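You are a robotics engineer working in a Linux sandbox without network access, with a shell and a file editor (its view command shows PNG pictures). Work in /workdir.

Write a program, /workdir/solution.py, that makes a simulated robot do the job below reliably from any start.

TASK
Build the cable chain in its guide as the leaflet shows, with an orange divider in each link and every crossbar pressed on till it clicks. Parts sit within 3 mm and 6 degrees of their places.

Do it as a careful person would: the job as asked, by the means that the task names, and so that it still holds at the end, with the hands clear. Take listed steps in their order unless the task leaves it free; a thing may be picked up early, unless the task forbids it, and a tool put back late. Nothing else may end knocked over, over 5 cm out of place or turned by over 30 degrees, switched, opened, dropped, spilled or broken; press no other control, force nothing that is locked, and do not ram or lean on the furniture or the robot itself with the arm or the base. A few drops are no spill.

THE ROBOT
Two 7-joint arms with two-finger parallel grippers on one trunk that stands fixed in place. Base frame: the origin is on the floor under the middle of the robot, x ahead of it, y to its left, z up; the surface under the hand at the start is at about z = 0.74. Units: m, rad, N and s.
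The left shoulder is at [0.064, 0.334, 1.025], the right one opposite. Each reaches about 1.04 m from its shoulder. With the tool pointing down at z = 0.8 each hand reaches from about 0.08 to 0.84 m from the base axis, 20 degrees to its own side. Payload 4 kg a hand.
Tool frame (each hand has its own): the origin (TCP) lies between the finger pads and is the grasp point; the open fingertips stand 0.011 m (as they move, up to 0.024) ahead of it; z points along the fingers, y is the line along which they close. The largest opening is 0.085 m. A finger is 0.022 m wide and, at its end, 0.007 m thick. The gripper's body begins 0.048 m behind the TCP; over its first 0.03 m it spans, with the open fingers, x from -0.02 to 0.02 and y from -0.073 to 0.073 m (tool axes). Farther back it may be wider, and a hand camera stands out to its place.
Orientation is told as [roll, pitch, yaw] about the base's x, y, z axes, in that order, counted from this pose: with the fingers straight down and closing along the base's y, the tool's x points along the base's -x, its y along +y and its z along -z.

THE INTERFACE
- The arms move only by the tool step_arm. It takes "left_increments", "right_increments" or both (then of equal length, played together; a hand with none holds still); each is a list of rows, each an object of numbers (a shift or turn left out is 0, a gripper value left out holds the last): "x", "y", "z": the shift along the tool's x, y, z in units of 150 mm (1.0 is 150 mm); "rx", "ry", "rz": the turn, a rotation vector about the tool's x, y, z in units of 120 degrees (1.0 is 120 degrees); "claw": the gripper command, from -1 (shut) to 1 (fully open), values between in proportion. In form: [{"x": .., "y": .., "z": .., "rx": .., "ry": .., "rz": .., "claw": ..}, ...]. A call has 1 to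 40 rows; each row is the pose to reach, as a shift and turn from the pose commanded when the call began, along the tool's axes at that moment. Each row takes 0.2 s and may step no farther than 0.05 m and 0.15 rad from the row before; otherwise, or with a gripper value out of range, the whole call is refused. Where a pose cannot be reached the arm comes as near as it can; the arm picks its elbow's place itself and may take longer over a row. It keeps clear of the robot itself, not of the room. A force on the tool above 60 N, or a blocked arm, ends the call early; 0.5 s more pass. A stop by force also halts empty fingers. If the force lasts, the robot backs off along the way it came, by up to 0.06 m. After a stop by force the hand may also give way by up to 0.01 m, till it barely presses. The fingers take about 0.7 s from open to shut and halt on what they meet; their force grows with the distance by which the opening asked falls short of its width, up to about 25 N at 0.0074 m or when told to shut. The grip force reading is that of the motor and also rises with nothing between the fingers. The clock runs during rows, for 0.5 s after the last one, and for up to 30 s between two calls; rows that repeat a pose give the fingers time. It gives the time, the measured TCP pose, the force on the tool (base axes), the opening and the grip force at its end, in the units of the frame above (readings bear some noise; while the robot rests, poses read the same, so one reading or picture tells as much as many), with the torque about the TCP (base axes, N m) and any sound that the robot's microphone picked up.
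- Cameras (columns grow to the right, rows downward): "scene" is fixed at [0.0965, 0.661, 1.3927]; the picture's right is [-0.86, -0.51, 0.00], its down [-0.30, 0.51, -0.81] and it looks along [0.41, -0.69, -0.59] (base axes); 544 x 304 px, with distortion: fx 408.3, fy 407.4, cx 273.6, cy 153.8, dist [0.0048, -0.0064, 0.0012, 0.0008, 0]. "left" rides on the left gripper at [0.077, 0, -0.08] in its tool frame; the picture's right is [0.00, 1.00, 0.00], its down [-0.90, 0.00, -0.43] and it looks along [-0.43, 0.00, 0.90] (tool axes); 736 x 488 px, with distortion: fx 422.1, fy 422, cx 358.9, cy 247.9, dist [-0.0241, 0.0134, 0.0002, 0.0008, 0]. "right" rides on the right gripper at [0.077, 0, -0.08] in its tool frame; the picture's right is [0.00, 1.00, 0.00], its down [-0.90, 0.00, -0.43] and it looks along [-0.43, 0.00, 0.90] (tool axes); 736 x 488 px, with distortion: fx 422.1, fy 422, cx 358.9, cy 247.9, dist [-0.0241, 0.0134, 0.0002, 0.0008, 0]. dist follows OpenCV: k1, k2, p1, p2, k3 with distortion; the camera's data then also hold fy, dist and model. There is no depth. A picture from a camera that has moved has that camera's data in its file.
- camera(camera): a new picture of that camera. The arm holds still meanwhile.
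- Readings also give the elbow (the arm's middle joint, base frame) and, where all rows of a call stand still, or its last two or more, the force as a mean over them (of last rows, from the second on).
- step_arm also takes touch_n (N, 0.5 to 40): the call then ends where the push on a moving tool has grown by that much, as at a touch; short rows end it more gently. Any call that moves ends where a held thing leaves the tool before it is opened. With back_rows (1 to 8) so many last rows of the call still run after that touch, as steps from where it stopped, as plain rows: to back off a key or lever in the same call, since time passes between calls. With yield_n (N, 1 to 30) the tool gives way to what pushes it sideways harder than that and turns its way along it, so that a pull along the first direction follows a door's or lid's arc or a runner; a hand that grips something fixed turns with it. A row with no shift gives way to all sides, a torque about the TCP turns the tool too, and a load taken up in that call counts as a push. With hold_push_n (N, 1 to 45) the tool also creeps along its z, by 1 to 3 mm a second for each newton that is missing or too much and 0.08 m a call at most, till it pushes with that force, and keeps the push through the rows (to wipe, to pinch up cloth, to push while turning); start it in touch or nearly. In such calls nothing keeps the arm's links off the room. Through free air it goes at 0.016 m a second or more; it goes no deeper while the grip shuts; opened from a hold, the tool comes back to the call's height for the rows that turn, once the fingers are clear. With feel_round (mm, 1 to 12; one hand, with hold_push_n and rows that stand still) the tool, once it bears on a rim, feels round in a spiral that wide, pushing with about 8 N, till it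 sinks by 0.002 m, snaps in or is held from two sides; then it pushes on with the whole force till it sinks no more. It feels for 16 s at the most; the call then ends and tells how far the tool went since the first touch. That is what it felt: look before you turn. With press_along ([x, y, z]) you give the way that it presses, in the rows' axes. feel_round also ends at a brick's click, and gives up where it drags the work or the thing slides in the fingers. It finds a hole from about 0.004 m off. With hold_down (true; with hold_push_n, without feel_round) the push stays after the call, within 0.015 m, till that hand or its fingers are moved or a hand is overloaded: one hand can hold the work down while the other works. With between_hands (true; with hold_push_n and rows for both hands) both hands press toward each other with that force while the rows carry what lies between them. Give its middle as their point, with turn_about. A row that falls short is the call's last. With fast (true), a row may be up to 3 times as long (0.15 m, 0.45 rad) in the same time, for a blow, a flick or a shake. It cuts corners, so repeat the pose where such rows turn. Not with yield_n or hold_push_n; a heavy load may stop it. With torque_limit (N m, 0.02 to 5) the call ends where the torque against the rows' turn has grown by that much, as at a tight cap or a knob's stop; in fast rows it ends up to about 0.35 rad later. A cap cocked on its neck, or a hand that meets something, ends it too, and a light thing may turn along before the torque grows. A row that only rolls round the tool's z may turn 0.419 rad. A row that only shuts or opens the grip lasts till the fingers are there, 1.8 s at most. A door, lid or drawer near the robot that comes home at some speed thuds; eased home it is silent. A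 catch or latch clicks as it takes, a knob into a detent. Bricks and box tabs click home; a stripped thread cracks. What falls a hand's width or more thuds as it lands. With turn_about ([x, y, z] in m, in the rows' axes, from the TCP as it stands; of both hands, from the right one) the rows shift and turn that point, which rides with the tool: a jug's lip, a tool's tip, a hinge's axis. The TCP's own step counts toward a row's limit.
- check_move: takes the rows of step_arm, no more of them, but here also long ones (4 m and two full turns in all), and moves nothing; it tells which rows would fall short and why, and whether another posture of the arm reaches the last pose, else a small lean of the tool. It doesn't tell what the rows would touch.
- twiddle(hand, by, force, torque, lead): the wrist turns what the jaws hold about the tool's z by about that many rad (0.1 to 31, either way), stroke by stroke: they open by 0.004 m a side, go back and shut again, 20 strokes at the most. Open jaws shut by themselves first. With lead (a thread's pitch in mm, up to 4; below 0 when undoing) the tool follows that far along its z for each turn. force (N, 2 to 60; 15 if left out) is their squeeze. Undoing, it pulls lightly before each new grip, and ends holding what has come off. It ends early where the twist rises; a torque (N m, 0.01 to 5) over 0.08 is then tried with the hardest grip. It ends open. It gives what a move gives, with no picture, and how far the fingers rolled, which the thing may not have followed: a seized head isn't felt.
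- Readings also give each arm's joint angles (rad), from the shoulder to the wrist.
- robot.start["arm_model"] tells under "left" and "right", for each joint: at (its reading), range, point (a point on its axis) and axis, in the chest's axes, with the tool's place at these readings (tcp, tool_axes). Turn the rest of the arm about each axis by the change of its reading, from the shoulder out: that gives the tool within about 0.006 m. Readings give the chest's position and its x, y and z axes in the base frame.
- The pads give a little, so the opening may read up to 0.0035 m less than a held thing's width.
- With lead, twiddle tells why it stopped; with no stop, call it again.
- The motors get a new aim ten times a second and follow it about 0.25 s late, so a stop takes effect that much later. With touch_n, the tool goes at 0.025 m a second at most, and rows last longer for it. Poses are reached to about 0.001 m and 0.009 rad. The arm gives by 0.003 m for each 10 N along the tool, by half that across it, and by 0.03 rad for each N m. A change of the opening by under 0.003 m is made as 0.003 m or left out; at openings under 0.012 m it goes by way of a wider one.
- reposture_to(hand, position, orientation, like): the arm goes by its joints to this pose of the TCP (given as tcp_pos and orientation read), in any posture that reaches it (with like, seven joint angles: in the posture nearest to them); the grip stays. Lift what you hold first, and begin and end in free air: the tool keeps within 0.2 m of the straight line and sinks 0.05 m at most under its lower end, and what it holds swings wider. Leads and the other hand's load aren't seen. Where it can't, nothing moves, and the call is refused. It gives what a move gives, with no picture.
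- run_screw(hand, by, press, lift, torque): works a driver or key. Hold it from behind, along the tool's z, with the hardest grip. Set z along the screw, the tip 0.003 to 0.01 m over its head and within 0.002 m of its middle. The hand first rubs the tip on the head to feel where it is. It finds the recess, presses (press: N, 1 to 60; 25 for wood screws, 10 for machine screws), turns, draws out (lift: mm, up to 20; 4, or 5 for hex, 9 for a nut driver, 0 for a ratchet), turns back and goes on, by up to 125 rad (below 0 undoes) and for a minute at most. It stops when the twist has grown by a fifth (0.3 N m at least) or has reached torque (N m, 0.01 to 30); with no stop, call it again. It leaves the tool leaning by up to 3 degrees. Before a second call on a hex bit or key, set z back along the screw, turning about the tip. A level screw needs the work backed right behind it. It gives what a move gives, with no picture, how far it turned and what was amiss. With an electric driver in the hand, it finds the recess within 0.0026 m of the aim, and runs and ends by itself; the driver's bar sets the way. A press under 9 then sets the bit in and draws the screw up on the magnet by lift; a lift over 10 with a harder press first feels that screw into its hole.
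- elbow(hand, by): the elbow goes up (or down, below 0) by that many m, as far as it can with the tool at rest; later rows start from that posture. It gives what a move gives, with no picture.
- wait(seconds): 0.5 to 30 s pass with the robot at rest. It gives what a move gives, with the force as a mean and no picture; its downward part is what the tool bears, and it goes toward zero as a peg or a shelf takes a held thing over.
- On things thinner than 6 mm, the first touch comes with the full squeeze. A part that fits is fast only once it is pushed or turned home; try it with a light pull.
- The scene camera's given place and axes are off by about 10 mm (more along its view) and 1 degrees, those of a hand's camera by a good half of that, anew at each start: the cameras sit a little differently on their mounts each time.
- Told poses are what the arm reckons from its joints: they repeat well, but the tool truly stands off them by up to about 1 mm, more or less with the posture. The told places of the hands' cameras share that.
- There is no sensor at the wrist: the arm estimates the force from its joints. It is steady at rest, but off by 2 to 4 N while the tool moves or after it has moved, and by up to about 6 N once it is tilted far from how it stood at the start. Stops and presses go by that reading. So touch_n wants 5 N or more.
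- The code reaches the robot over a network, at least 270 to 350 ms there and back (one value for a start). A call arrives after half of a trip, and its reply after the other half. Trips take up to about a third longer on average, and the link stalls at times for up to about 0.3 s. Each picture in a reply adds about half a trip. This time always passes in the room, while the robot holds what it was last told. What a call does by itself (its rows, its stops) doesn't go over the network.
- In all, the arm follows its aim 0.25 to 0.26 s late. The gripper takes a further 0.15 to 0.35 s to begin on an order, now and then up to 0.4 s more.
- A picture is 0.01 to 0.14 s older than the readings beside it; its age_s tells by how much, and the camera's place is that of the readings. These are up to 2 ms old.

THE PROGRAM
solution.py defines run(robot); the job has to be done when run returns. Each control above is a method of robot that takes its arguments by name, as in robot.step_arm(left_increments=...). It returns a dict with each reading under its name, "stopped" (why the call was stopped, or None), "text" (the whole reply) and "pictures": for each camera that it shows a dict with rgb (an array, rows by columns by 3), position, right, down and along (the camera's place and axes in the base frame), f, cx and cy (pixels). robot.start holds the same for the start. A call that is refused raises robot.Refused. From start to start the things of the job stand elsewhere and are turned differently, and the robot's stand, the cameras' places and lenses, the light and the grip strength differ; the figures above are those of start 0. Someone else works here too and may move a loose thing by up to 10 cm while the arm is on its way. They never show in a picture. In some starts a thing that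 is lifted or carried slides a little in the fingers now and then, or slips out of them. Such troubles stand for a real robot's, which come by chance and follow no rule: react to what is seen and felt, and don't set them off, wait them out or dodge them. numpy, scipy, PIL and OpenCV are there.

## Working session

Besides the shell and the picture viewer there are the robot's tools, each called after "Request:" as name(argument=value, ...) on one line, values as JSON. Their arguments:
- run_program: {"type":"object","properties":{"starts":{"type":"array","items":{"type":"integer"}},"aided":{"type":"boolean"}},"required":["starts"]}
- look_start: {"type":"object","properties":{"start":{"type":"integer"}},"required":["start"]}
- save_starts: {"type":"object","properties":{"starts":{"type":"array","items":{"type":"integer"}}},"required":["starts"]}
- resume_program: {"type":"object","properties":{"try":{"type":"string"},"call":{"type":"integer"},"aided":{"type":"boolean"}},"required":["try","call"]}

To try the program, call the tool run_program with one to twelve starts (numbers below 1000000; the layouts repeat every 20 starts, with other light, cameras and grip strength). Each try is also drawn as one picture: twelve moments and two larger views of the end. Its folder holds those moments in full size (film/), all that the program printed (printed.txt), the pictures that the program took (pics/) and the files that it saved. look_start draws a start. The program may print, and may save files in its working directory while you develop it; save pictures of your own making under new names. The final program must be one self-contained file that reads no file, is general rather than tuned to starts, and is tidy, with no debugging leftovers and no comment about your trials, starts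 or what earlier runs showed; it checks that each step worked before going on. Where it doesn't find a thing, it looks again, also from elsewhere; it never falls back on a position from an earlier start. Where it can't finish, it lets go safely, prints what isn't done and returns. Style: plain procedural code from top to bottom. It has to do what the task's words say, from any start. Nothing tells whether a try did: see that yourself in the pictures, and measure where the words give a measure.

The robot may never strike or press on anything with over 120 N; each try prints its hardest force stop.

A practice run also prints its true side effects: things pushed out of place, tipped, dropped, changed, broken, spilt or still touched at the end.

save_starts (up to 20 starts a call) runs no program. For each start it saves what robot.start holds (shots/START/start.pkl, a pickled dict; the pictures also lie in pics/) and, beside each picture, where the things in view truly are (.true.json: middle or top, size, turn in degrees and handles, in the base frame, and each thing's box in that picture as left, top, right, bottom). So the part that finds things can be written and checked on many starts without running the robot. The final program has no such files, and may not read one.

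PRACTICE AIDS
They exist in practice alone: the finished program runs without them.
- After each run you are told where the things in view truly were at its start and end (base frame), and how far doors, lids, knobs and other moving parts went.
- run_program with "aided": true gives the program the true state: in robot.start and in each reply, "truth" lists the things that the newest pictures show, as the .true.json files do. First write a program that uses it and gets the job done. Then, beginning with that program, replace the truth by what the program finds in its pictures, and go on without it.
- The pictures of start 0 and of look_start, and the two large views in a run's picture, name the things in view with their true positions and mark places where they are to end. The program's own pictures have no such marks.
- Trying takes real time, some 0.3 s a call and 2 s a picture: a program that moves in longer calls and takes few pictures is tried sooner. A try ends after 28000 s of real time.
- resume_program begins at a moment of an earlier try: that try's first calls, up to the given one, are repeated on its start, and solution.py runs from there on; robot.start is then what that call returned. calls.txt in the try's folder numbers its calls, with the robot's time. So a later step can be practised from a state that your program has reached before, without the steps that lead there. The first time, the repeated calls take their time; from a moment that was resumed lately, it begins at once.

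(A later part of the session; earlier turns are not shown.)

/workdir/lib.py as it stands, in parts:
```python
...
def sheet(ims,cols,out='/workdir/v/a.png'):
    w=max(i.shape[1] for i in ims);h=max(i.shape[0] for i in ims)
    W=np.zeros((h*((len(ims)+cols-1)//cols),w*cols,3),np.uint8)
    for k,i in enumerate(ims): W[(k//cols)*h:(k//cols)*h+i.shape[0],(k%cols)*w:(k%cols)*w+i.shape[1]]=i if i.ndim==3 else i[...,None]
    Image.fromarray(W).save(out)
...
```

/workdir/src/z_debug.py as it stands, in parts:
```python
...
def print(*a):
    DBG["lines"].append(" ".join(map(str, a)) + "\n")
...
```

Request:
run_program(starts=[2010,2011,2012,2013,2014,2015,2016,2017,2018,2019])

```text
start 2010: the program ran to its end; ended at 898 s after 363 calls; force stops 0; side effects: none; picture: runs/038_start2010/film.png
truly, at the start (base frame, m): chain link middle [0.568, 0.207, 0.757], turned 142.0 degrees; divider middle [0.413, -0.341, 0.763], turned -96.0 degrees; chain link middle [0.423, 0.0, 0.757], turned -96.0 degrees; divider middle [0.455, -0.345, 0.763], turned -96.0 degrees; chain link middle [0.334, -0.102, 0.757], turned 100.0 degrees; divider middle [0.497, -0.35, 0.763], turned -96.0 degrees; chain link middle [0.438, -0.116, 0.757], turned 139.0 degrees; divider middle [0.538, -0.354, 0.763], turned -96.0 degrees; chain link middle [0.393, -0.483, 0.757], turned 87.0 degrees; divider middle [0.58, -0.359, 0.763], turned -96.0 degrees; end bracket middle [0.379, 0.217, 0.757], turned -88.0 degrees; crossbar middle [0.333, -0.289, 0.747], turned -116.0 degrees; crossbar middle [0.696, -0.41, 0.747], turned 84.0 degrees; crossbar middle [0.535, -0.432, 0.747], turned -125.0 degrees; crossbar middle [0.413, -0.248, 0.747], turned 8.0 degrees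; crossbar middle [0.619, -0.449, 0.747], turned -64.0 degrees
truly, at the end (base frame, m): chain link middle [0.553, 0.062, 0.761], turned -90.0 degrees; divider middle [0.554, 0.034, 0.763], turned -90.0 degrees; chain link middle [0.554, 0.006, 0.761], turned -90.0 degrees; divider middle [0.554, -0.022, 0.763], turned -90.0 degrees; chain link middle [0.554, -0.051, 0.761], turned -90.0 degrees; divider middle [0.554, -0.079, 0.763], turned -90.0 degrees; chain link middle [0.554, -0.107, 0.761], turned -90.0 degrees; divider middle [0.554, -0.135, 0.763], turned -90.0 degrees; chain link middle [0.554, -0.163, 0.761], turned -90.0 degrees; divider middle [0.554, -0.191, 0.763], turned -90.0 degrees; end bracket middle [0.554, -0.213, 0.761], turned -90.0 degrees; crossbar middle [0.554, -0.022, 0.776], turned -90.0 degrees; crossbar middle [0.554, -0.079, 0.776], turned 90.0 degrees; crossbar middle [0.554, -0.135, 0.776], turned -90.0 degrees; crossbar middle [0.554, 0.034, 0.776], turned 90.0 degrees; crossbar middle [0.554, -0.191, 0.776], turned -90.0 degrees
crossbar 2: the crossbar is not in the fingers
The chain is built.

start 2011: the program ran to its end; ended at 832 s after 326 calls; force stops 0; side effects: none; picture: runs/038_start2011/film.png
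truly, at the start (base frame, m): chain link middle [0.446, 0.136, 0.757], turned 143.0 degrees; divider middle [0.413, -0.333, 0.763], turned -82.0 degrees; chain link middle [0.528, 0.272, 0.757], turned 33.0 degrees; divider middle [0.454, -0.327, 0.763], turned -82.0 degrees; chain link middle [0.452, -0.079, 0.757], turned -73.0 degrees; divider middle [0.496, -0.322, 0.763], turned -82.0 degrees; chain link middle [0.401, -0.19, 0.757], turned 4.0 degrees; divider middle [0.538, -0.316, 0.763], turned -82.0 degrees; chain link middle [0.45, 0.028, 0.757], turned 180.0 degrees; divider middle [0.579, -0.31, 0.763], turned -82.0 degrees; end bracket middle [0.399, 0.268, 0.757], turned -116.0 degrees; crossbar middle [0.38, -0.469, 0.747], turned 157.0 degrees; crossbar middle [0.331, -0.416, 0.747], turned -174.0 degrees; crossbar middle [0.395, -0.256, 0.747], turned 89.0 degrees; crossbar middle [0.673, -0.24, 0.747], turned 26.0 degrees; crossbar middle [0.486, -0.465, 0.747], turned -62.0 degrees
truly, at the end (base frame, m): chain link middle [0.554, 0.007, 0.761], turned -90.0 degrees; divider middle [0.553, -0.189, 0.763], turned -90.0 degrees; chain link middle [0.553, 0.063, 0.761], turned -90.0 degrees; divider middle [0.553, -0.133, 0.763], turned -91.0 degrees; chain link middle [0.553, -0.105, 0.761], turned -91.0 degrees; divider middle [0.554, -0.077, 0.763], turned -90.0 degrees; chain link middle [0.553, -0.161, 0.761], turned -90.0 degrees; divider middle [0.554, -0.021, 0.763], turned -90.0 degrees; chain link middle [0.554, -0.049, 0.761], turned -90.0 degrees; divider middle [0.554, 0.035, 0.763], turned -90.0 degrees; end bracket middle [0.552, -0.211, 0.761], turned -90.0 degrees; crossbar middle [0.553, -0.189, 0.776], turned -90.0 degrees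; crossbar middle [0.554, -0.077, 0.776], turned -90.0 degrees; crossbar middle [0.554, -0.021, 0.776], turned 90.0 degrees; crossbar middle [0.553, 0.035, 0.776], turned 90.0 degrees; crossbar middle [0.553, -0.133, 0.776], turned -90.0 degrees
truly, parts that move: brown mailer right inner wall turns from 90 (shut) to 0 (open) degrees: 0 at the start, 0 to 0 on the way, 0 at the end
The chain is built.

start 2012: the program ran to its end; ended at 906 s after 377 calls; force stops 0; side effects: none; picture: runs/038_start2012/film.png
truly, at the start (base frame, m): chain link middle [0.442, 0.212, 0.757], turned -23.0 degrees; divider middle [0.454, -0.28, 0.763], turned -90.0 degrees; chain link middle [0.415, 0.068, 0.757], turned 8.0 degrees; divider middle [0.496, -0.28, 0.763], turned -90.0 degrees; chain link middle [0.486, -0.025, 0.757], turned -171.0 degrees; divider middle [0.538, -0.28, 0.763], turned -90.0 degrees; chain link middle [0.458, -0.11, 0.757], turned 5.0 degrees; divider middle [0.58, -0.28, 0.763], turned -90.0 degrees; chain link middle [0.422, -0.207, 0.757], turned -173.0 degrees; divider middle [0.622, -0.28, 0.763], turned -90.0 degrees; end bracket middle [0.57, 0.278, 0.757], turned -116.0 degrees; crossbar middle [0.59, -0.354, 0.747], turned 150.0 degrees; crossbar middle [0.423, -0.383, 0.747], turned -161.0 degrees; crossbar middle [0.791, -0.349, 0.747], turned -89.0 degrees; crossbar middle [0.698, -0.25, 0.747], turned 157.0 degrees; crossbar middle [0.5, -0.405, 0.747], turned 151.0 degrees
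truly, at the end (base frame, m): chain link middle [0.603, 0.113, 0.761], turned -90.0 degrees; divider middle [0.604, -0.14, 0.763], turned -90.0 degrees; chain link middle [0.603, 0.057, 0.761], turned -90.0 degrees; divider middle [0.604, -0.084, 0.763], turned -90.0 degrees; chain link middle [0.604, 0.0, 0.761], turned -90.0 degrees; divider middle [0.604, -0.028, 0.763], turned -90.0 degrees; chain link middle [0.604, -0.055, 0.761], turned -90.0 degrees; divider middle [0.603, 0.029, 0.763], turned -90.0 degrees; chain link middle [0.604, -0.111, 0.761], turned -90.0 degrees; divider middle [0.604, 0.085, 0.763], turned -90.0 degrees; end bracket middle [0.604, -0.162, 0.761], turned -90.0 degrees; crossbar middle [0.603, 0.029, 0.776], turned 90.0 degrees; crossbar middle [0.604, -0.028, 0.776], turned -90.0 degrees; crossbar middle [0.604, -0.139, 0.776], turned -90.0 degrees; crossbar middle [0.603, 0.085, 0.776], turned -90.0 degrees; crossbar middle [0.604, -0.083, 0.776], turned 90.0 degrees
divider 5: the right arm was stopped: stopped in row 5 (right hand): the held thing left the tool; the commanded pose is now the measured one
The chain is built.

start 2013: the program ran to its end; ended at 974 s after 386 calls; force stops 0; side effects: none; picture: runs/038_start2013/film.png
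truly, at the start (base frame, m): chain link middle [0.408, 0.174, 0.757], turned 173.0 degrees; divider middle [0.499, -0.289, 0.763], turned -86.0 degrees; chain link middle [0.522, 0.108, 0.757], turned 54.0 degrees; divider middle [0.54, -0.286, 0.763], turned -86.0 degrees; chain link middle [0.416, -0.011, 0.757], turned -150.0 degrees; divider middle [0.582, -0.283, 0.763], turned -86.0 degrees; chain link middle [0.427, -0.117, 0.757], turned -17.0 degrees; divider middle [0.624, -0.281, 0.763], turned -86.0 degrees; chain link middle [0.403, -0.21, 0.757], turned -178.0 degrees; divider middle [0.666, -0.278, 0.763], turned -86.0 degrees; end bracket middle [0.477, 0.281, 0.757], turned -26.0 degrees; crossbar middle [0.585, -0.43, 0.747], turned 27.0 degrees; crossbar middle [0.782, -0.368, 0.747], turned 154.0 degrees; crossbar middle [0.694, -0.379, 0.747], turned -13.0 degrees; crossbar middle [0.511, -0.408, 0.747], turned -176.0 degrees; crossbar middle [0.71, -0.143, 0.747], turned -10.0 degrees
truly, at the end (base frame, m): chain link middle [0.604, 0.056, 0.761], turned -90.0 degrees; divider middle [0.603, -0.14, 0.763], turned -90.0 degrees; chain link middle [0.603, 0.112, 0.761], turned -90.0 degrees; divider middle [0.603, -0.084, 0.763], turned -90.0 degrees; chain link middle [0.604, 0.0, 0.761], turned -90.0 degrees; divider middle [0.604, -0.027, 0.763], turned -90.0 degrees; chain link middle [0.603, -0.056, 0.761], turned -90.0 degrees; divider middle [0.603, 0.029, 0.763], turned -90.0 degrees; chain link middle [0.603, -0.112, 0.761], turned -90.0 degrees; divider middle [0.603, 0.085, 0.763], turned -90.0 degrees; end bracket middle [0.602, -0.162, 0.761], turned -90.0 degrees; crossbar middle [0.603, -0.14, 0.776], turned 90.0 degrees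; crossbar middle [0.604, 0.028, 0.776], turned -90.0 degrees; crossbar middle [0.604, -0.028, 0.776], turned -90.0 degrees; crossbar middle [0.603, -0.084, 0.776], turned 90.0 degrees; crossbar middle [0.603, 0.084, 0.776], turned 90.0 degrees
truly, parts that move: brown mailer right inner wall turns from 90 (shut) to 0 (open) degrees: 0 at the start, 0 to 0 on the way, 0 at the end; brown mailer right wall top turns from 90 (shut) to 0 (open) degrees: 0 at the start, 0 to 0 on the way, 0 at the end
link 3: the link is no longer where it was
The chain is built.

start 2014: the program ran to its end; ended at 1087 s after 420 calls; force stops 0; side effects: none; picture: runs/038_start2014/film.png
truly, at the start (base frame, m): chain link middle [0.644, 0.328, 0.757], turned -36.0 degrees; divider middle [0.519, -0.311, 0.763], turned -75.0 degrees; chain link middle [0.557, 0.081, 0.757], turned 84.0 degrees; divider middle [0.559, -0.301, 0.763], turned -75.0 degrees; chain link middle [0.58, -0.025, 0.757], turned 175.0 degrees; divider middle [0.6, -0.29, 0.763], turned -75.0 degrees; chain link middle [0.55, -0.111, 0.757], turned 3.0 degrees; divider middle [0.641, -0.279, 0.763], turned -75.0 degrees; chain link middle [0.518, -0.191, 0.757], turned 1.0 degrees; divider middle [0.681, -0.269, 0.763], turned -75.0 degrees; end bracket middle [0.774, 0.321, 0.757], turned 74.0 degrees; crossbar middle [0.645, -0.175, 0.747], turned -148.0 degrees; crossbar middle [0.668, -0.376, 0.747], turned 85.0 degrees; crossbar middle [0.729, -0.41, 0.747], turned 167.0 degrees; crossbar middle [0.631, -0.441, 0.747], turned 102.0 degrees; crossbar middle [0.879, -0.409, 0.747], turned 168.0 degrees
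truly, at the end (base frame, m): chain link middle [0.703, 0.112, 0.761], turned -90.0 degrees; divider middle [0.704, -0.139, 0.763], turned -90.0 degrees; chain link middle [0.704, 0.056, 0.761], turned -90.0 degrees; divider middle [0.704, -0.083, 0.763], turned -90.0 degrees; chain link middle [0.704, 0.0, 0.761], turned -90.0 degrees; divider middle [0.704, -0.028, 0.763], turned -90.0 degrees; chain link middle [0.704, -0.056, 0.761], turned -90.0 degrees; divider middle [0.704, 0.028, 0.763], turned -90.0 degrees; chain link middle [0.704, -0.111, 0.761], turned -90.0 degrees; divider middle [0.704, 0.084, 0.763], turned 90.0 degrees; end bracket middle [0.704, -0.161, 0.761], turned -90.0 degrees; crossbar middle [0.704, 0.084, 0.776], turned -90.0 degrees; crossbar middle [0.704, 0.028, 0.776], turned -90.0 degrees; crossbar middle [0.704, -0.084, 0.776], turned -90.0 degrees; crossbar middle [0.704, -0.139, 0.776], turned -90.0 degrees; crossbar middle [0.704, -0.028, 0.776], turned -90.0 degrees
truly, parts that move: brown mailer right inner wall turns from 90 (shut) to 0 (open) degrees: 0 at the start, 0 to 0 on the way, 0 at the end; brown mailer right front ear turns from 90 (shut) to 0 (open) degrees: -0 at the start, -0 to -0 on the way, -0 at the end; brown mailer right wall top turns from 90 (shut) to 0 (open) degrees: 0 at the start, 0 to 0 on the way, 0 at the end; brown mailer right back ear turns from 90 (shut) to 0 (open) degrees: 0 at the start, 0 to 0 on the way, 0 at the end
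link 5: the fingers met something on the way down to the link
The chain is built.

start 2015: the program ran to its end; ended at 1189 s after 441 calls; force stops 0; side effects: none; picture: runs/038_start2015/film.png
truly, at the start (base frame, m): chain link middle [0.43, 0.183, 0.757], turned -157.0 degrees; divider middle [0.451, -0.319, 0.763], turned -91.0 degrees; chain link middle [0.414, 0.081, 0.757], turned -173.0 degrees; divider middle [0.493, -0.319, 0.763], turned -91.0 degrees; chain link middle [0.48, -0.022, 0.757], turned -170.0 degrees; divider middle [0.535, -0.32, 0.763], turned -91.0 degrees; chain link middle [0.479, -0.124, 0.757], turned 6.0 degrees; divider middle [0.577, -0.32, 0.763], turned -91.0 degrees; chain link middle [0.438, -0.225, 0.757], turned -168.0 degrees; divider middle [0.619, -0.321, 0.763], turned -91.0 degrees; end bracket middle [0.494, 0.337, 0.757], turned 46.0 degrees; crossbar middle [0.673, -0.255, 0.747], turned 105.0 degrees; crossbar middle [0.491, -0.42, 0.747], turned -136.0 degrees; crossbar middle [0.604, -0.396, 0.747], turned 104.0 degrees; crossbar middle [0.396, -0.403, 0.747], turned -100.0 degrees; crossbar middle [0.676, -0.141, 0.747], turned -78.0 degrees
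truly, at the end (base frame, m): chain link middle [0.603, 0.112, 0.761], turned -89.0 degrees; divider middle [0.604, 0.084, 0.763], turned -90.0 degrees; chain link middle [0.604, 0.056, 0.761], turned -89.0 degrees; divider middle [0.604, 0.028, 0.763], turned -90.0 degrees; chain link middle [0.604, 0.0, 0.761], turned -90.0 degrees; divider middle [0.604, -0.028, 0.763], turned 90.0 degrees; chain link middle [0.604, -0.056, 0.761], turned -90.0 degrees; divider middle [0.604, -0.14, 0.763], turned -90.0 degrees; chain link middle [0.604, -0.113, 0.761], turned -89.0 degrees; divider middle [0.604, -0.084, 0.763], turned -90.0 degrees; end bracket middle [0.604, -0.163, 0.761], turned -90.0 degrees; crossbar middle [0.604, 0.084, 0.776], turned 90.0 degrees; crossbar middle [0.604, -0.084, 0.776], turned 90.0 degrees; crossbar middle [0.604, 0.028, 0.776], turned 90.0 degrees; crossbar middle [0.604, -0.028, 0.776], turned -90.0 degrees; crossbar middle [0.604, -0.141, 0.776], turned -90.0 degrees
truly, parts that move: brown mailer right inner wall turns from 90 (shut) to 0 (open) degrees: 0 at the start, 0 to 0 on the way, 0 at the end
divider 3: the right arm was stopped: stopped in row 11 (right hand): the held thing left the tool; the commanded pose is now the measured one
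The chain is built.

start 2016: the program ran to its end; ended at 1148 s after 450 calls; force stops 0; side effects: none; picture: runs/038_start2016/film.png
truly, at the start (base frame, m): chain link middle [0.328, 0.147, 0.757], turned -8.0 degrees; divider middle [0.365, -0.365, 0.763], turned -87.0 degrees; chain link middle [0.375, -0.029, 0.757], turned -32.0 degrees; divider middle [0.407, -0.363, 0.763], turned -87.0 degrees; chain link middle [0.523, 0.191, 0.757], turned -3.0 degrees; divider middle [0.449, -0.36, 0.763], turned -87.0 degrees; chain link middle [0.322, -0.158, 0.757], turned 179.0 degrees; divider middle [0.491, -0.358, 0.763], turned -87.0 degrees; chain link middle [0.358, -0.265, 0.757], turned 176.0 degrees; divider middle [0.533, -0.356, 0.763], turned -87.0 degrees; end bracket middle [0.447, 0.29, 0.757], turned 114.0 degrees; crossbar middle [0.407, -0.437, 0.747], turned -90.0 degrees; crossbar middle [0.506, -0.469, 0.747], turned 136.0 degrees; crossbar middle [0.67, -0.344, 0.747], turned -154.0 degrees; crossbar middle [0.33, -0.477, 0.747], turned -43.0 degrees; crossbar middle [0.544, -0.275, 0.747], turned 139.0 degrees
truly, at the end (base frame, m): chain link middle [0.504, 0.006, 0.761], turned -90.0 degrees; divider middle [0.504, -0.19, 0.763], turned -89.0 degrees; chain link middle [0.504, -0.05, 0.761], turned -90.0 degrees; divider middle [0.504, -0.134, 0.763], turned -90.0 degrees; chain link middle [0.503, 0.062, 0.761], turned -90.0 degrees; divider middle [0.504, -0.078, 0.763], turned -90.0 degrees; chain link middle [0.504, -0.106, 0.761], turned -90.0 degrees; divider middle [0.504, -0.022, 0.763], turned -90.0 degrees; chain link middle [0.504, -0.163, 0.761], turned -90.0 degrees; divider middle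 [0.504, 0.034, 0.763], turned -90.0 degrees; end bracket middle [0.504, -0.213, 0.761], turned -90.0 degrees; crossbar middle [0.504, -0.078, 0.776], turned -90.0 degrees; crossbar middle [0.504, -0.134, 0.776], turned -90.0 degrees; crossbar middle [0.504, -0.022, 0.776], turned -90.0 degrees; crossbar middle [0.504, -0.191, 0.776], turned -90.0 degrees; crossbar middle [0.504, 0.034, 0.776], turned 90.0 degrees
link 4: the link is no longer where it was
link 5: the right arm was stopped: stopped in row 11 (right hand): the held thing left the tool; the commanded pose is now the measured one
The chain is built.

start 2017: the program ran to its end; ended at 1093 s after 428 calls; force stops 0; side effects: none; picture: runs/038_start2017/film.png
truly, at the start (base frame, m): chain link middle [0.599, 0.192, 0.757], turned -152.0 degrees; divider middle [0.563, -0.294, 0.763], turned -88.0 degrees; chain link middle [0.561, 0.071, 0.757], turned 1.0 degrees; divider middle [0.605, -0.293, 0.763], turned -88.0 degrees; chain link middle [0.542, -0.028, 0.757], turned 177.0 degrees; divider middle [0.647, -0.291, 0.763], turned -88.0 degrees; chain link middle [0.528, -0.124, 0.757], turned 5.0 degrees; divider middle [0.689, -0.29, 0.763], turned -88.0 degrees; chain link middle [0.904, -0.227, 0.757], turned 153.0 degrees; divider middle [0.731, -0.289, 0.763], turned -88.0 degrees; end bracket middle [0.664, 0.337, 0.757], turned -150.0 degrees; crossbar middle [0.511, -0.381, 0.747], turned 93.0 degrees; crossbar middle [0.64, -0.347, 0.747], turned -101.0 degrees; crossbar middle [0.648, -0.412, 0.747], turned 99.0 degrees; crossbar middle [0.492, -0.209, 0.747], turned -122.0 degrees; crossbar middle [0.796, -0.363, 0.747], turned -160.0 degrees
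truly, at the end (base frame, m): chain link middle [0.703, 0.112, 0.761], turned -90.0 degrees; divider middle [0.704, -0.139, 0.763], turned -90.0 degrees; chain link middle [0.704, 0.057, 0.761], turned -90.0 degrees; divider middle [0.704, -0.083, 0.763], turned -90.0 degrees; chain link middle [0.704, 0.001, 0.761], turned -90.0 degrees; divider middle [0.704, -0.027, 0.763], turned -90.0 degrees; chain link middle [0.704, -0.055, 0.761], turned -90.0 degrees; divider middle [0.704, 0.029, 0.763], turned -90.0 degrees; chain link middle [0.704, -0.111, 0.761], turned -90.0 degrees; divider middle [0.704, 0.085, 0.763], turned 90.0 degrees; end bracket middle [0.704, -0.161, 0.761], turned -90.0 degrees; crossbar middle [0.704, -0.083, 0.776], turned -90.0 degrees; crossbar middle [0.704, 0.029, 0.776], turned 90.0 degrees; crossbar middle [0.704, -0.139, 0.776], turned 90.0 degrees; crossbar middle [0.703, 0.084, 0.776], turned -90.0 degrees; crossbar middle [0.704, -0.027, 0.776], turned -90.0 degrees
truly, parts that move: brown mailer right inner wall turns from 90 (shut) to 0 (open) degrees: 0 at the start, 0 to 0 on the way, 0 at the end; brown mailer right front ear turns from 90 (shut) to 0 (open) degrees: -0 at the start, -0 to -0 on the way, -0 at the end; brown mailer right wall top turns from 90 (shut) to 0 (open) degrees: 0 at the start, 0 to 0 on the way, 0 at the end
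divider 1: the right arm was stopped: stopped in row 7 (right hand): the held thing left the tool; the commanded pose is now the measured one
The chain is built.

start 2018: the program ran to its end; ended at 1268 s after 458 calls; force stops 0; side effects: none; picture: runs/038_start2018/film.png
truly, at the start (base frame, m): chain link middle [0.484, 0.31, 0.757], turned -170.0 degrees; divider middle [0.367, -0.277, 0.763], turned -87.0 degrees; chain link middle [0.382, 0.091, 0.757], turned 16.0 degrees; divider middle [0.409, -0.275, 0.763], turned -87.0 degrees; chain link middle [0.35, -0.063, 0.757], turned -166.0 degrees; divider middle [0.451, -0.272, 0.763], turned -87.0 degrees; chain link middle [0.384, -0.173, 0.757], turned -77.0 degrees; divider middle [0.493, -0.27, 0.763], turned -87.0 degrees; chain link middle [0.291, -0.207, 0.757], turned 80.0 degrees; divider middle [0.535, -0.267, 0.763], turned -87.0 degrees; end bracket middle [0.645, 0.223, 0.757], turned 20.0 degrees; crossbar middle [0.607, -0.237, 0.747], turned 176.0 degrees; crossbar middle [0.656, -0.356, 0.747], turned -1.0 degrees; crossbar middle [0.548, -0.42, 0.747], turned -134.0 degrees; crossbar middle [0.295, -0.372, 0.747], turned -62.0 degrees; crossbar middle [0.397, -0.364, 0.747], turned -22.0 degrees
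truly, at the end (base frame, m): chain link middle [0.503, 0.112, 0.761], turned -90.0 degrees; divider middle [0.503, -0.14, 0.763], turned -90.0 degrees; chain link middle [0.504, 0.056, 0.761], turned -90.0 degrees; divider middle [0.504, -0.084, 0.763], turned -90.0 degrees; chain link middle [0.504, 0.0, 0.761], turned -90.0 degrees; divider middle [0.504, -0.028, 0.763], turned -90.0 degrees; chain link middle [0.503, -0.056, 0.761], turned -90.0 degrees; divider middle [0.504, 0.028, 0.763], turned -90.0 degrees; chain link middle [0.503, -0.112, 0.761], turned -90.0 degrees; divider middle [0.504, 0.084, 0.763], turned -90.0 degrees; end bracket middle [0.502, -0.162, 0.761], turned -90.0 degrees; crossbar middle [0.504, 0.084, 0.776], turned 90.0 degrees; crossbar middle [0.504, -0.028, 0.776], turned -90.0 degrees; crossbar middle [0.503, -0.084, 0.776], turned -90.0 degrees; crossbar middle [0.503, -0.14, 0.776], turned 90.0 degrees; crossbar middle [0.504, 0.028, 0.776], turned -90.0 degrees
truly, parts that move: brown mailer right inner wall turns from 90 (shut) to 0 (open) degrees: 0 at the start, 0 to 0 on the way, 0 at the end; brown mailer right outer wall turns from 90 (shut) to 0 (open) degrees: -0 at the start, -0 to -0 on the way, -0 at the end
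divider 1: the right arm was stopped: stopped in row 14 (right hand): the held thing left the tool; the commanded pose is now the measured one
crossbar 2: the crossbar is not in the fingers
The chain is built.

start 2019: the program ran to its end; ended at 841 s after 330 calls; force stops 0; side effects: none; picture: runs/038_start2019/film.png
truly, at the start (base frame, m): chain link middle [0.518, 0.279, 0.757], turned -71.0 degrees; divider middle [0.567, -0.322, 0.763], turned -87.0 degrees; chain link middle [0.559, 0.082, 0.757], turned -35.0 degrees; divider middle [0.609, -0.319, 0.763], turned -87.0 degrees; chain link middle [0.573, -0.025, 0.757], turned -179.0 degrees; divider middle [0.651, -0.317, 0.763], turned -87.0 degrees; chain link middle [0.551, -0.121, 0.757], turned -175.0 degrees; divider middle [0.692, -0.315, 0.763], turned -87.0 degrees; chain link middle [0.564, -0.208, 0.757], turned -172.0 degrees; divider middle [0.734, -0.313, 0.763], turned -87.0 degrees; end bracket middle [0.669, 0.284, 0.757], turned -150.0 degrees; crossbar middle [0.692, -0.398, 0.747], turned -135.0 degrees; crossbar middle [0.846, -0.419, 0.747], turned -56.0 degrees; crossbar middle [0.571, -0.437, 0.747], turned 55.0 degrees; crossbar middle [0.473, -0.215, 0.747], turned -130.0 degrees; crossbar middle [0.787, -0.218, 0.747], turned 16.0 degrees
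truly, at the end (base frame, m): chain link middle [0.703, 0.112, 0.761], turned -90.0 degrees; divider middle [0.704, -0.141, 0.763], turned -90.0 degrees; chain link middle [0.704, 0.056, 0.761], turned -90.0 degrees; divider middle [0.704, -0.085, 0.763], turned -90.0 degrees; chain link middle [0.704, -0.001, 0.761], turned -90.0 degrees; divider middle [0.704, -0.029, 0.763], turned -90.0 degrees; chain link middle [0.704, -0.057, 0.761], turned -90.0 degrees; divider middle [0.704, 0.027, 0.763], turned 90.0 degrees; chain link middle [0.704, -0.113, 0.761], turned -90.0 degrees; divider middle [0.703, 0.084, 0.763], turned 90.0 degrees; end bracket middle [0.704, -0.163, 0.761], turned -90.0 degrees; crossbar middle [0.704, -0.029, 0.776], turned 90.0 degrees; crossbar middle [0.704, -0.085, 0.776], turned 90.0 degrees; crossbar middle [0.704, -0.141, 0.776], turned -90.0 degrees; crossbar middle [0.704, 0.084, 0.776], turned -90.0 degrees; crossbar middle [0.704, 0.028, 0.776], turned 90.0 degrees
truly, parts that move: brown mailer right inner wall turns from 90 (shut) to 0 (open) degrees: 0 at the start, 0 to 0 on the way, 0 at the end; brown mailer right wall top turns from 90 (shut) to 0 (open) degrees: 0 at the start, 0 to 0 on the way, 0 at the end; brown mailer right outer wall turns from 90 (shut) to 0 (open) degrees: -0 at the start, -0 to -0 on the way, -0 at the end; brown mailer right back ear turns from 90 (shut) to 0 (open) degrees: 0 at the start, 0 to 0 on the way, 0 at the end
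The chain is built.
```

View /workdir/runs/038_start2018/film.png

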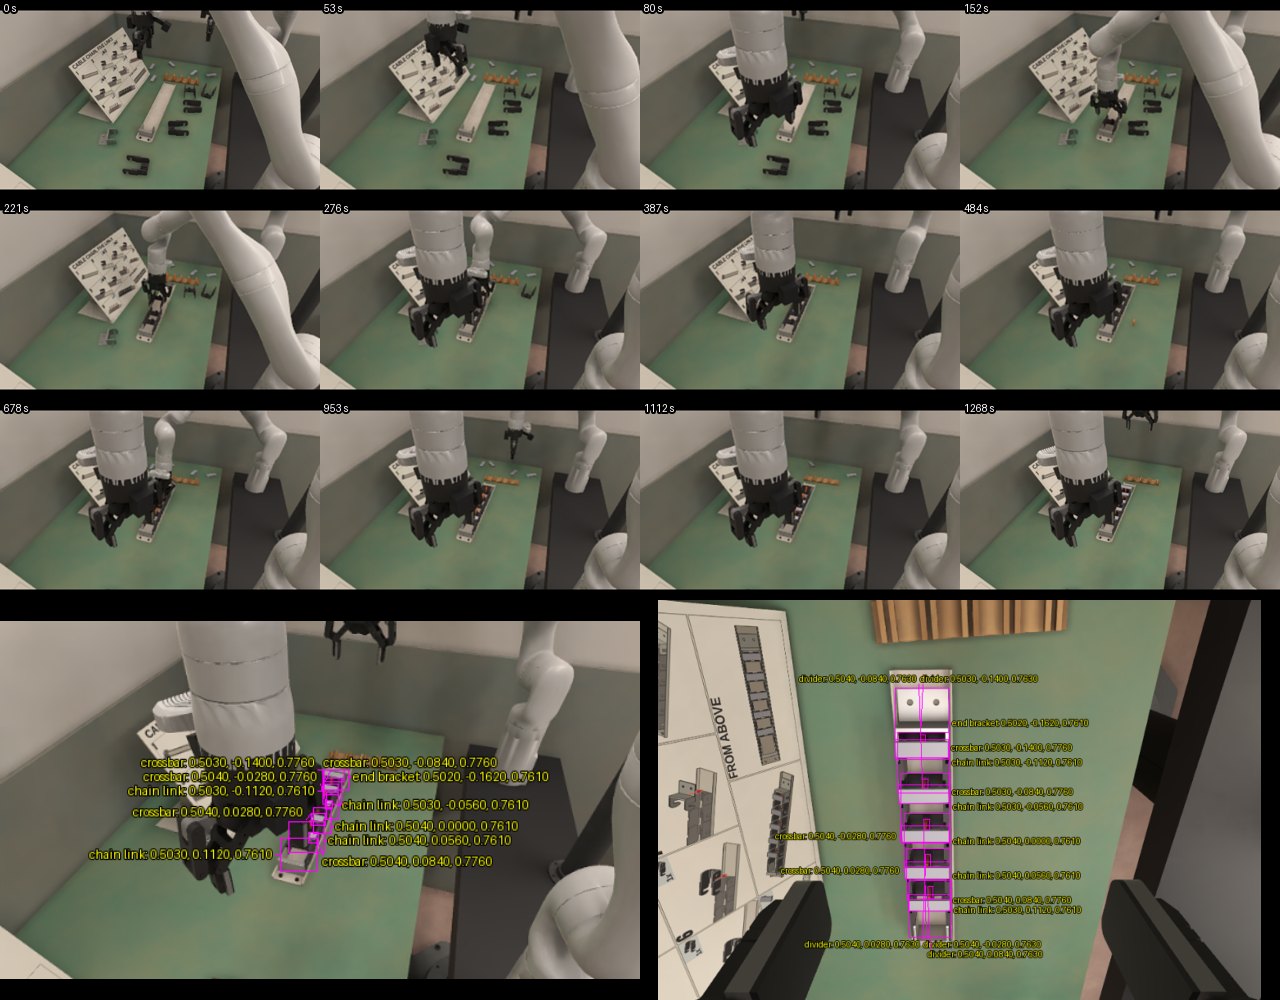

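```bash
cd /workdir; ls runs/038_start2014 runs/038_start2014/pics | head -70 | tr '\n' ' '; cat runs/038_start2014/printed.txt
```

```text
runs/038_start2014: calls.txt film film.png pics printed.txt solution.py  runs/038_start2014/pics: 000_left.json 000_left.png 000_right.json 000_right.png 000_scene.json 000_scene.png 012_left.json 012_left.png 014_left.json 014_left.png 018_left.json 018_left.png 021_left.json 021_left.png 023_left.json 023_left.png 026_left.json 026_left.png 031_right.json 031_right.png 034_right.json 034_right.png 036_right.json 036_right.png 039_right.json 039_right.png 043_right.json 043_right.png 048_left.json 048_left.png 057_left.json 057_left.png 064_left.json 064_left.png 069_left.json 069_left.png 078_left.json 078_left.png 085_left.json 085_left.png 090_right.json 090_right.png 098_right.json 098_right.png 105_right.json 105_right.png 112_right.json 112_right.png 121_right.json 121_right.png 130_right.json 130_right.png 137_right.json 137_right.png 150_left.json 150_left.png 152_left.json 152_left.png 156_left.json 156_left.png 158_left.json link 5: the fingers met something on the way down to the link
The chain is built.
```

```bash
cd /workdir; cat > t57.py <<'EOF'
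from lib import *
ims=[]
def load(st):
    return [f for f in sorted(glob.glob(f'runs/038_start{st}/pics/*.png')) if not f.split('/')[-1].startswith('000')]
for st,skip in ((2014,0),(2010,0),(2018,1)):
    F=load(st); H=[f[-9:-4].strip('_') for f in F]
    # later surveys: six left pictures then five right ones
    starts=[i for i in range(11,len(F)-10) if H[i:i+11]==['left']*6+['right']*5 and all(json.load(open(f[:-4]+'.json'))['position'][2]>1.0 for f in F[i:i+11])]
    i=starts[skip]; prev=([0]+starts)[skip]
    print(st,F[i-1],[f[-13:] for f in (F[prev+7],F[i+7])])
    for f in (F[i-1],F[prev+7],F[i+7]): ims.append(cv2.resize(np.array(Image.open(f))[...,:3],None,fx=0.58,fy=0.58,interpolation=cv2.INTER_AREA))
sheet(ims,3)
EOF
python t57.py
```

```text
2014 runs/038_start2014/pics/137_right.png ['034_right.png', '169_right.png']
2010 runs/038_start2010/pics/277_right.png ['034_right.png', '308_right.png']
2018 runs/038_start2018/pics/356_right.png ['223_right.png', '388_right.png']
```

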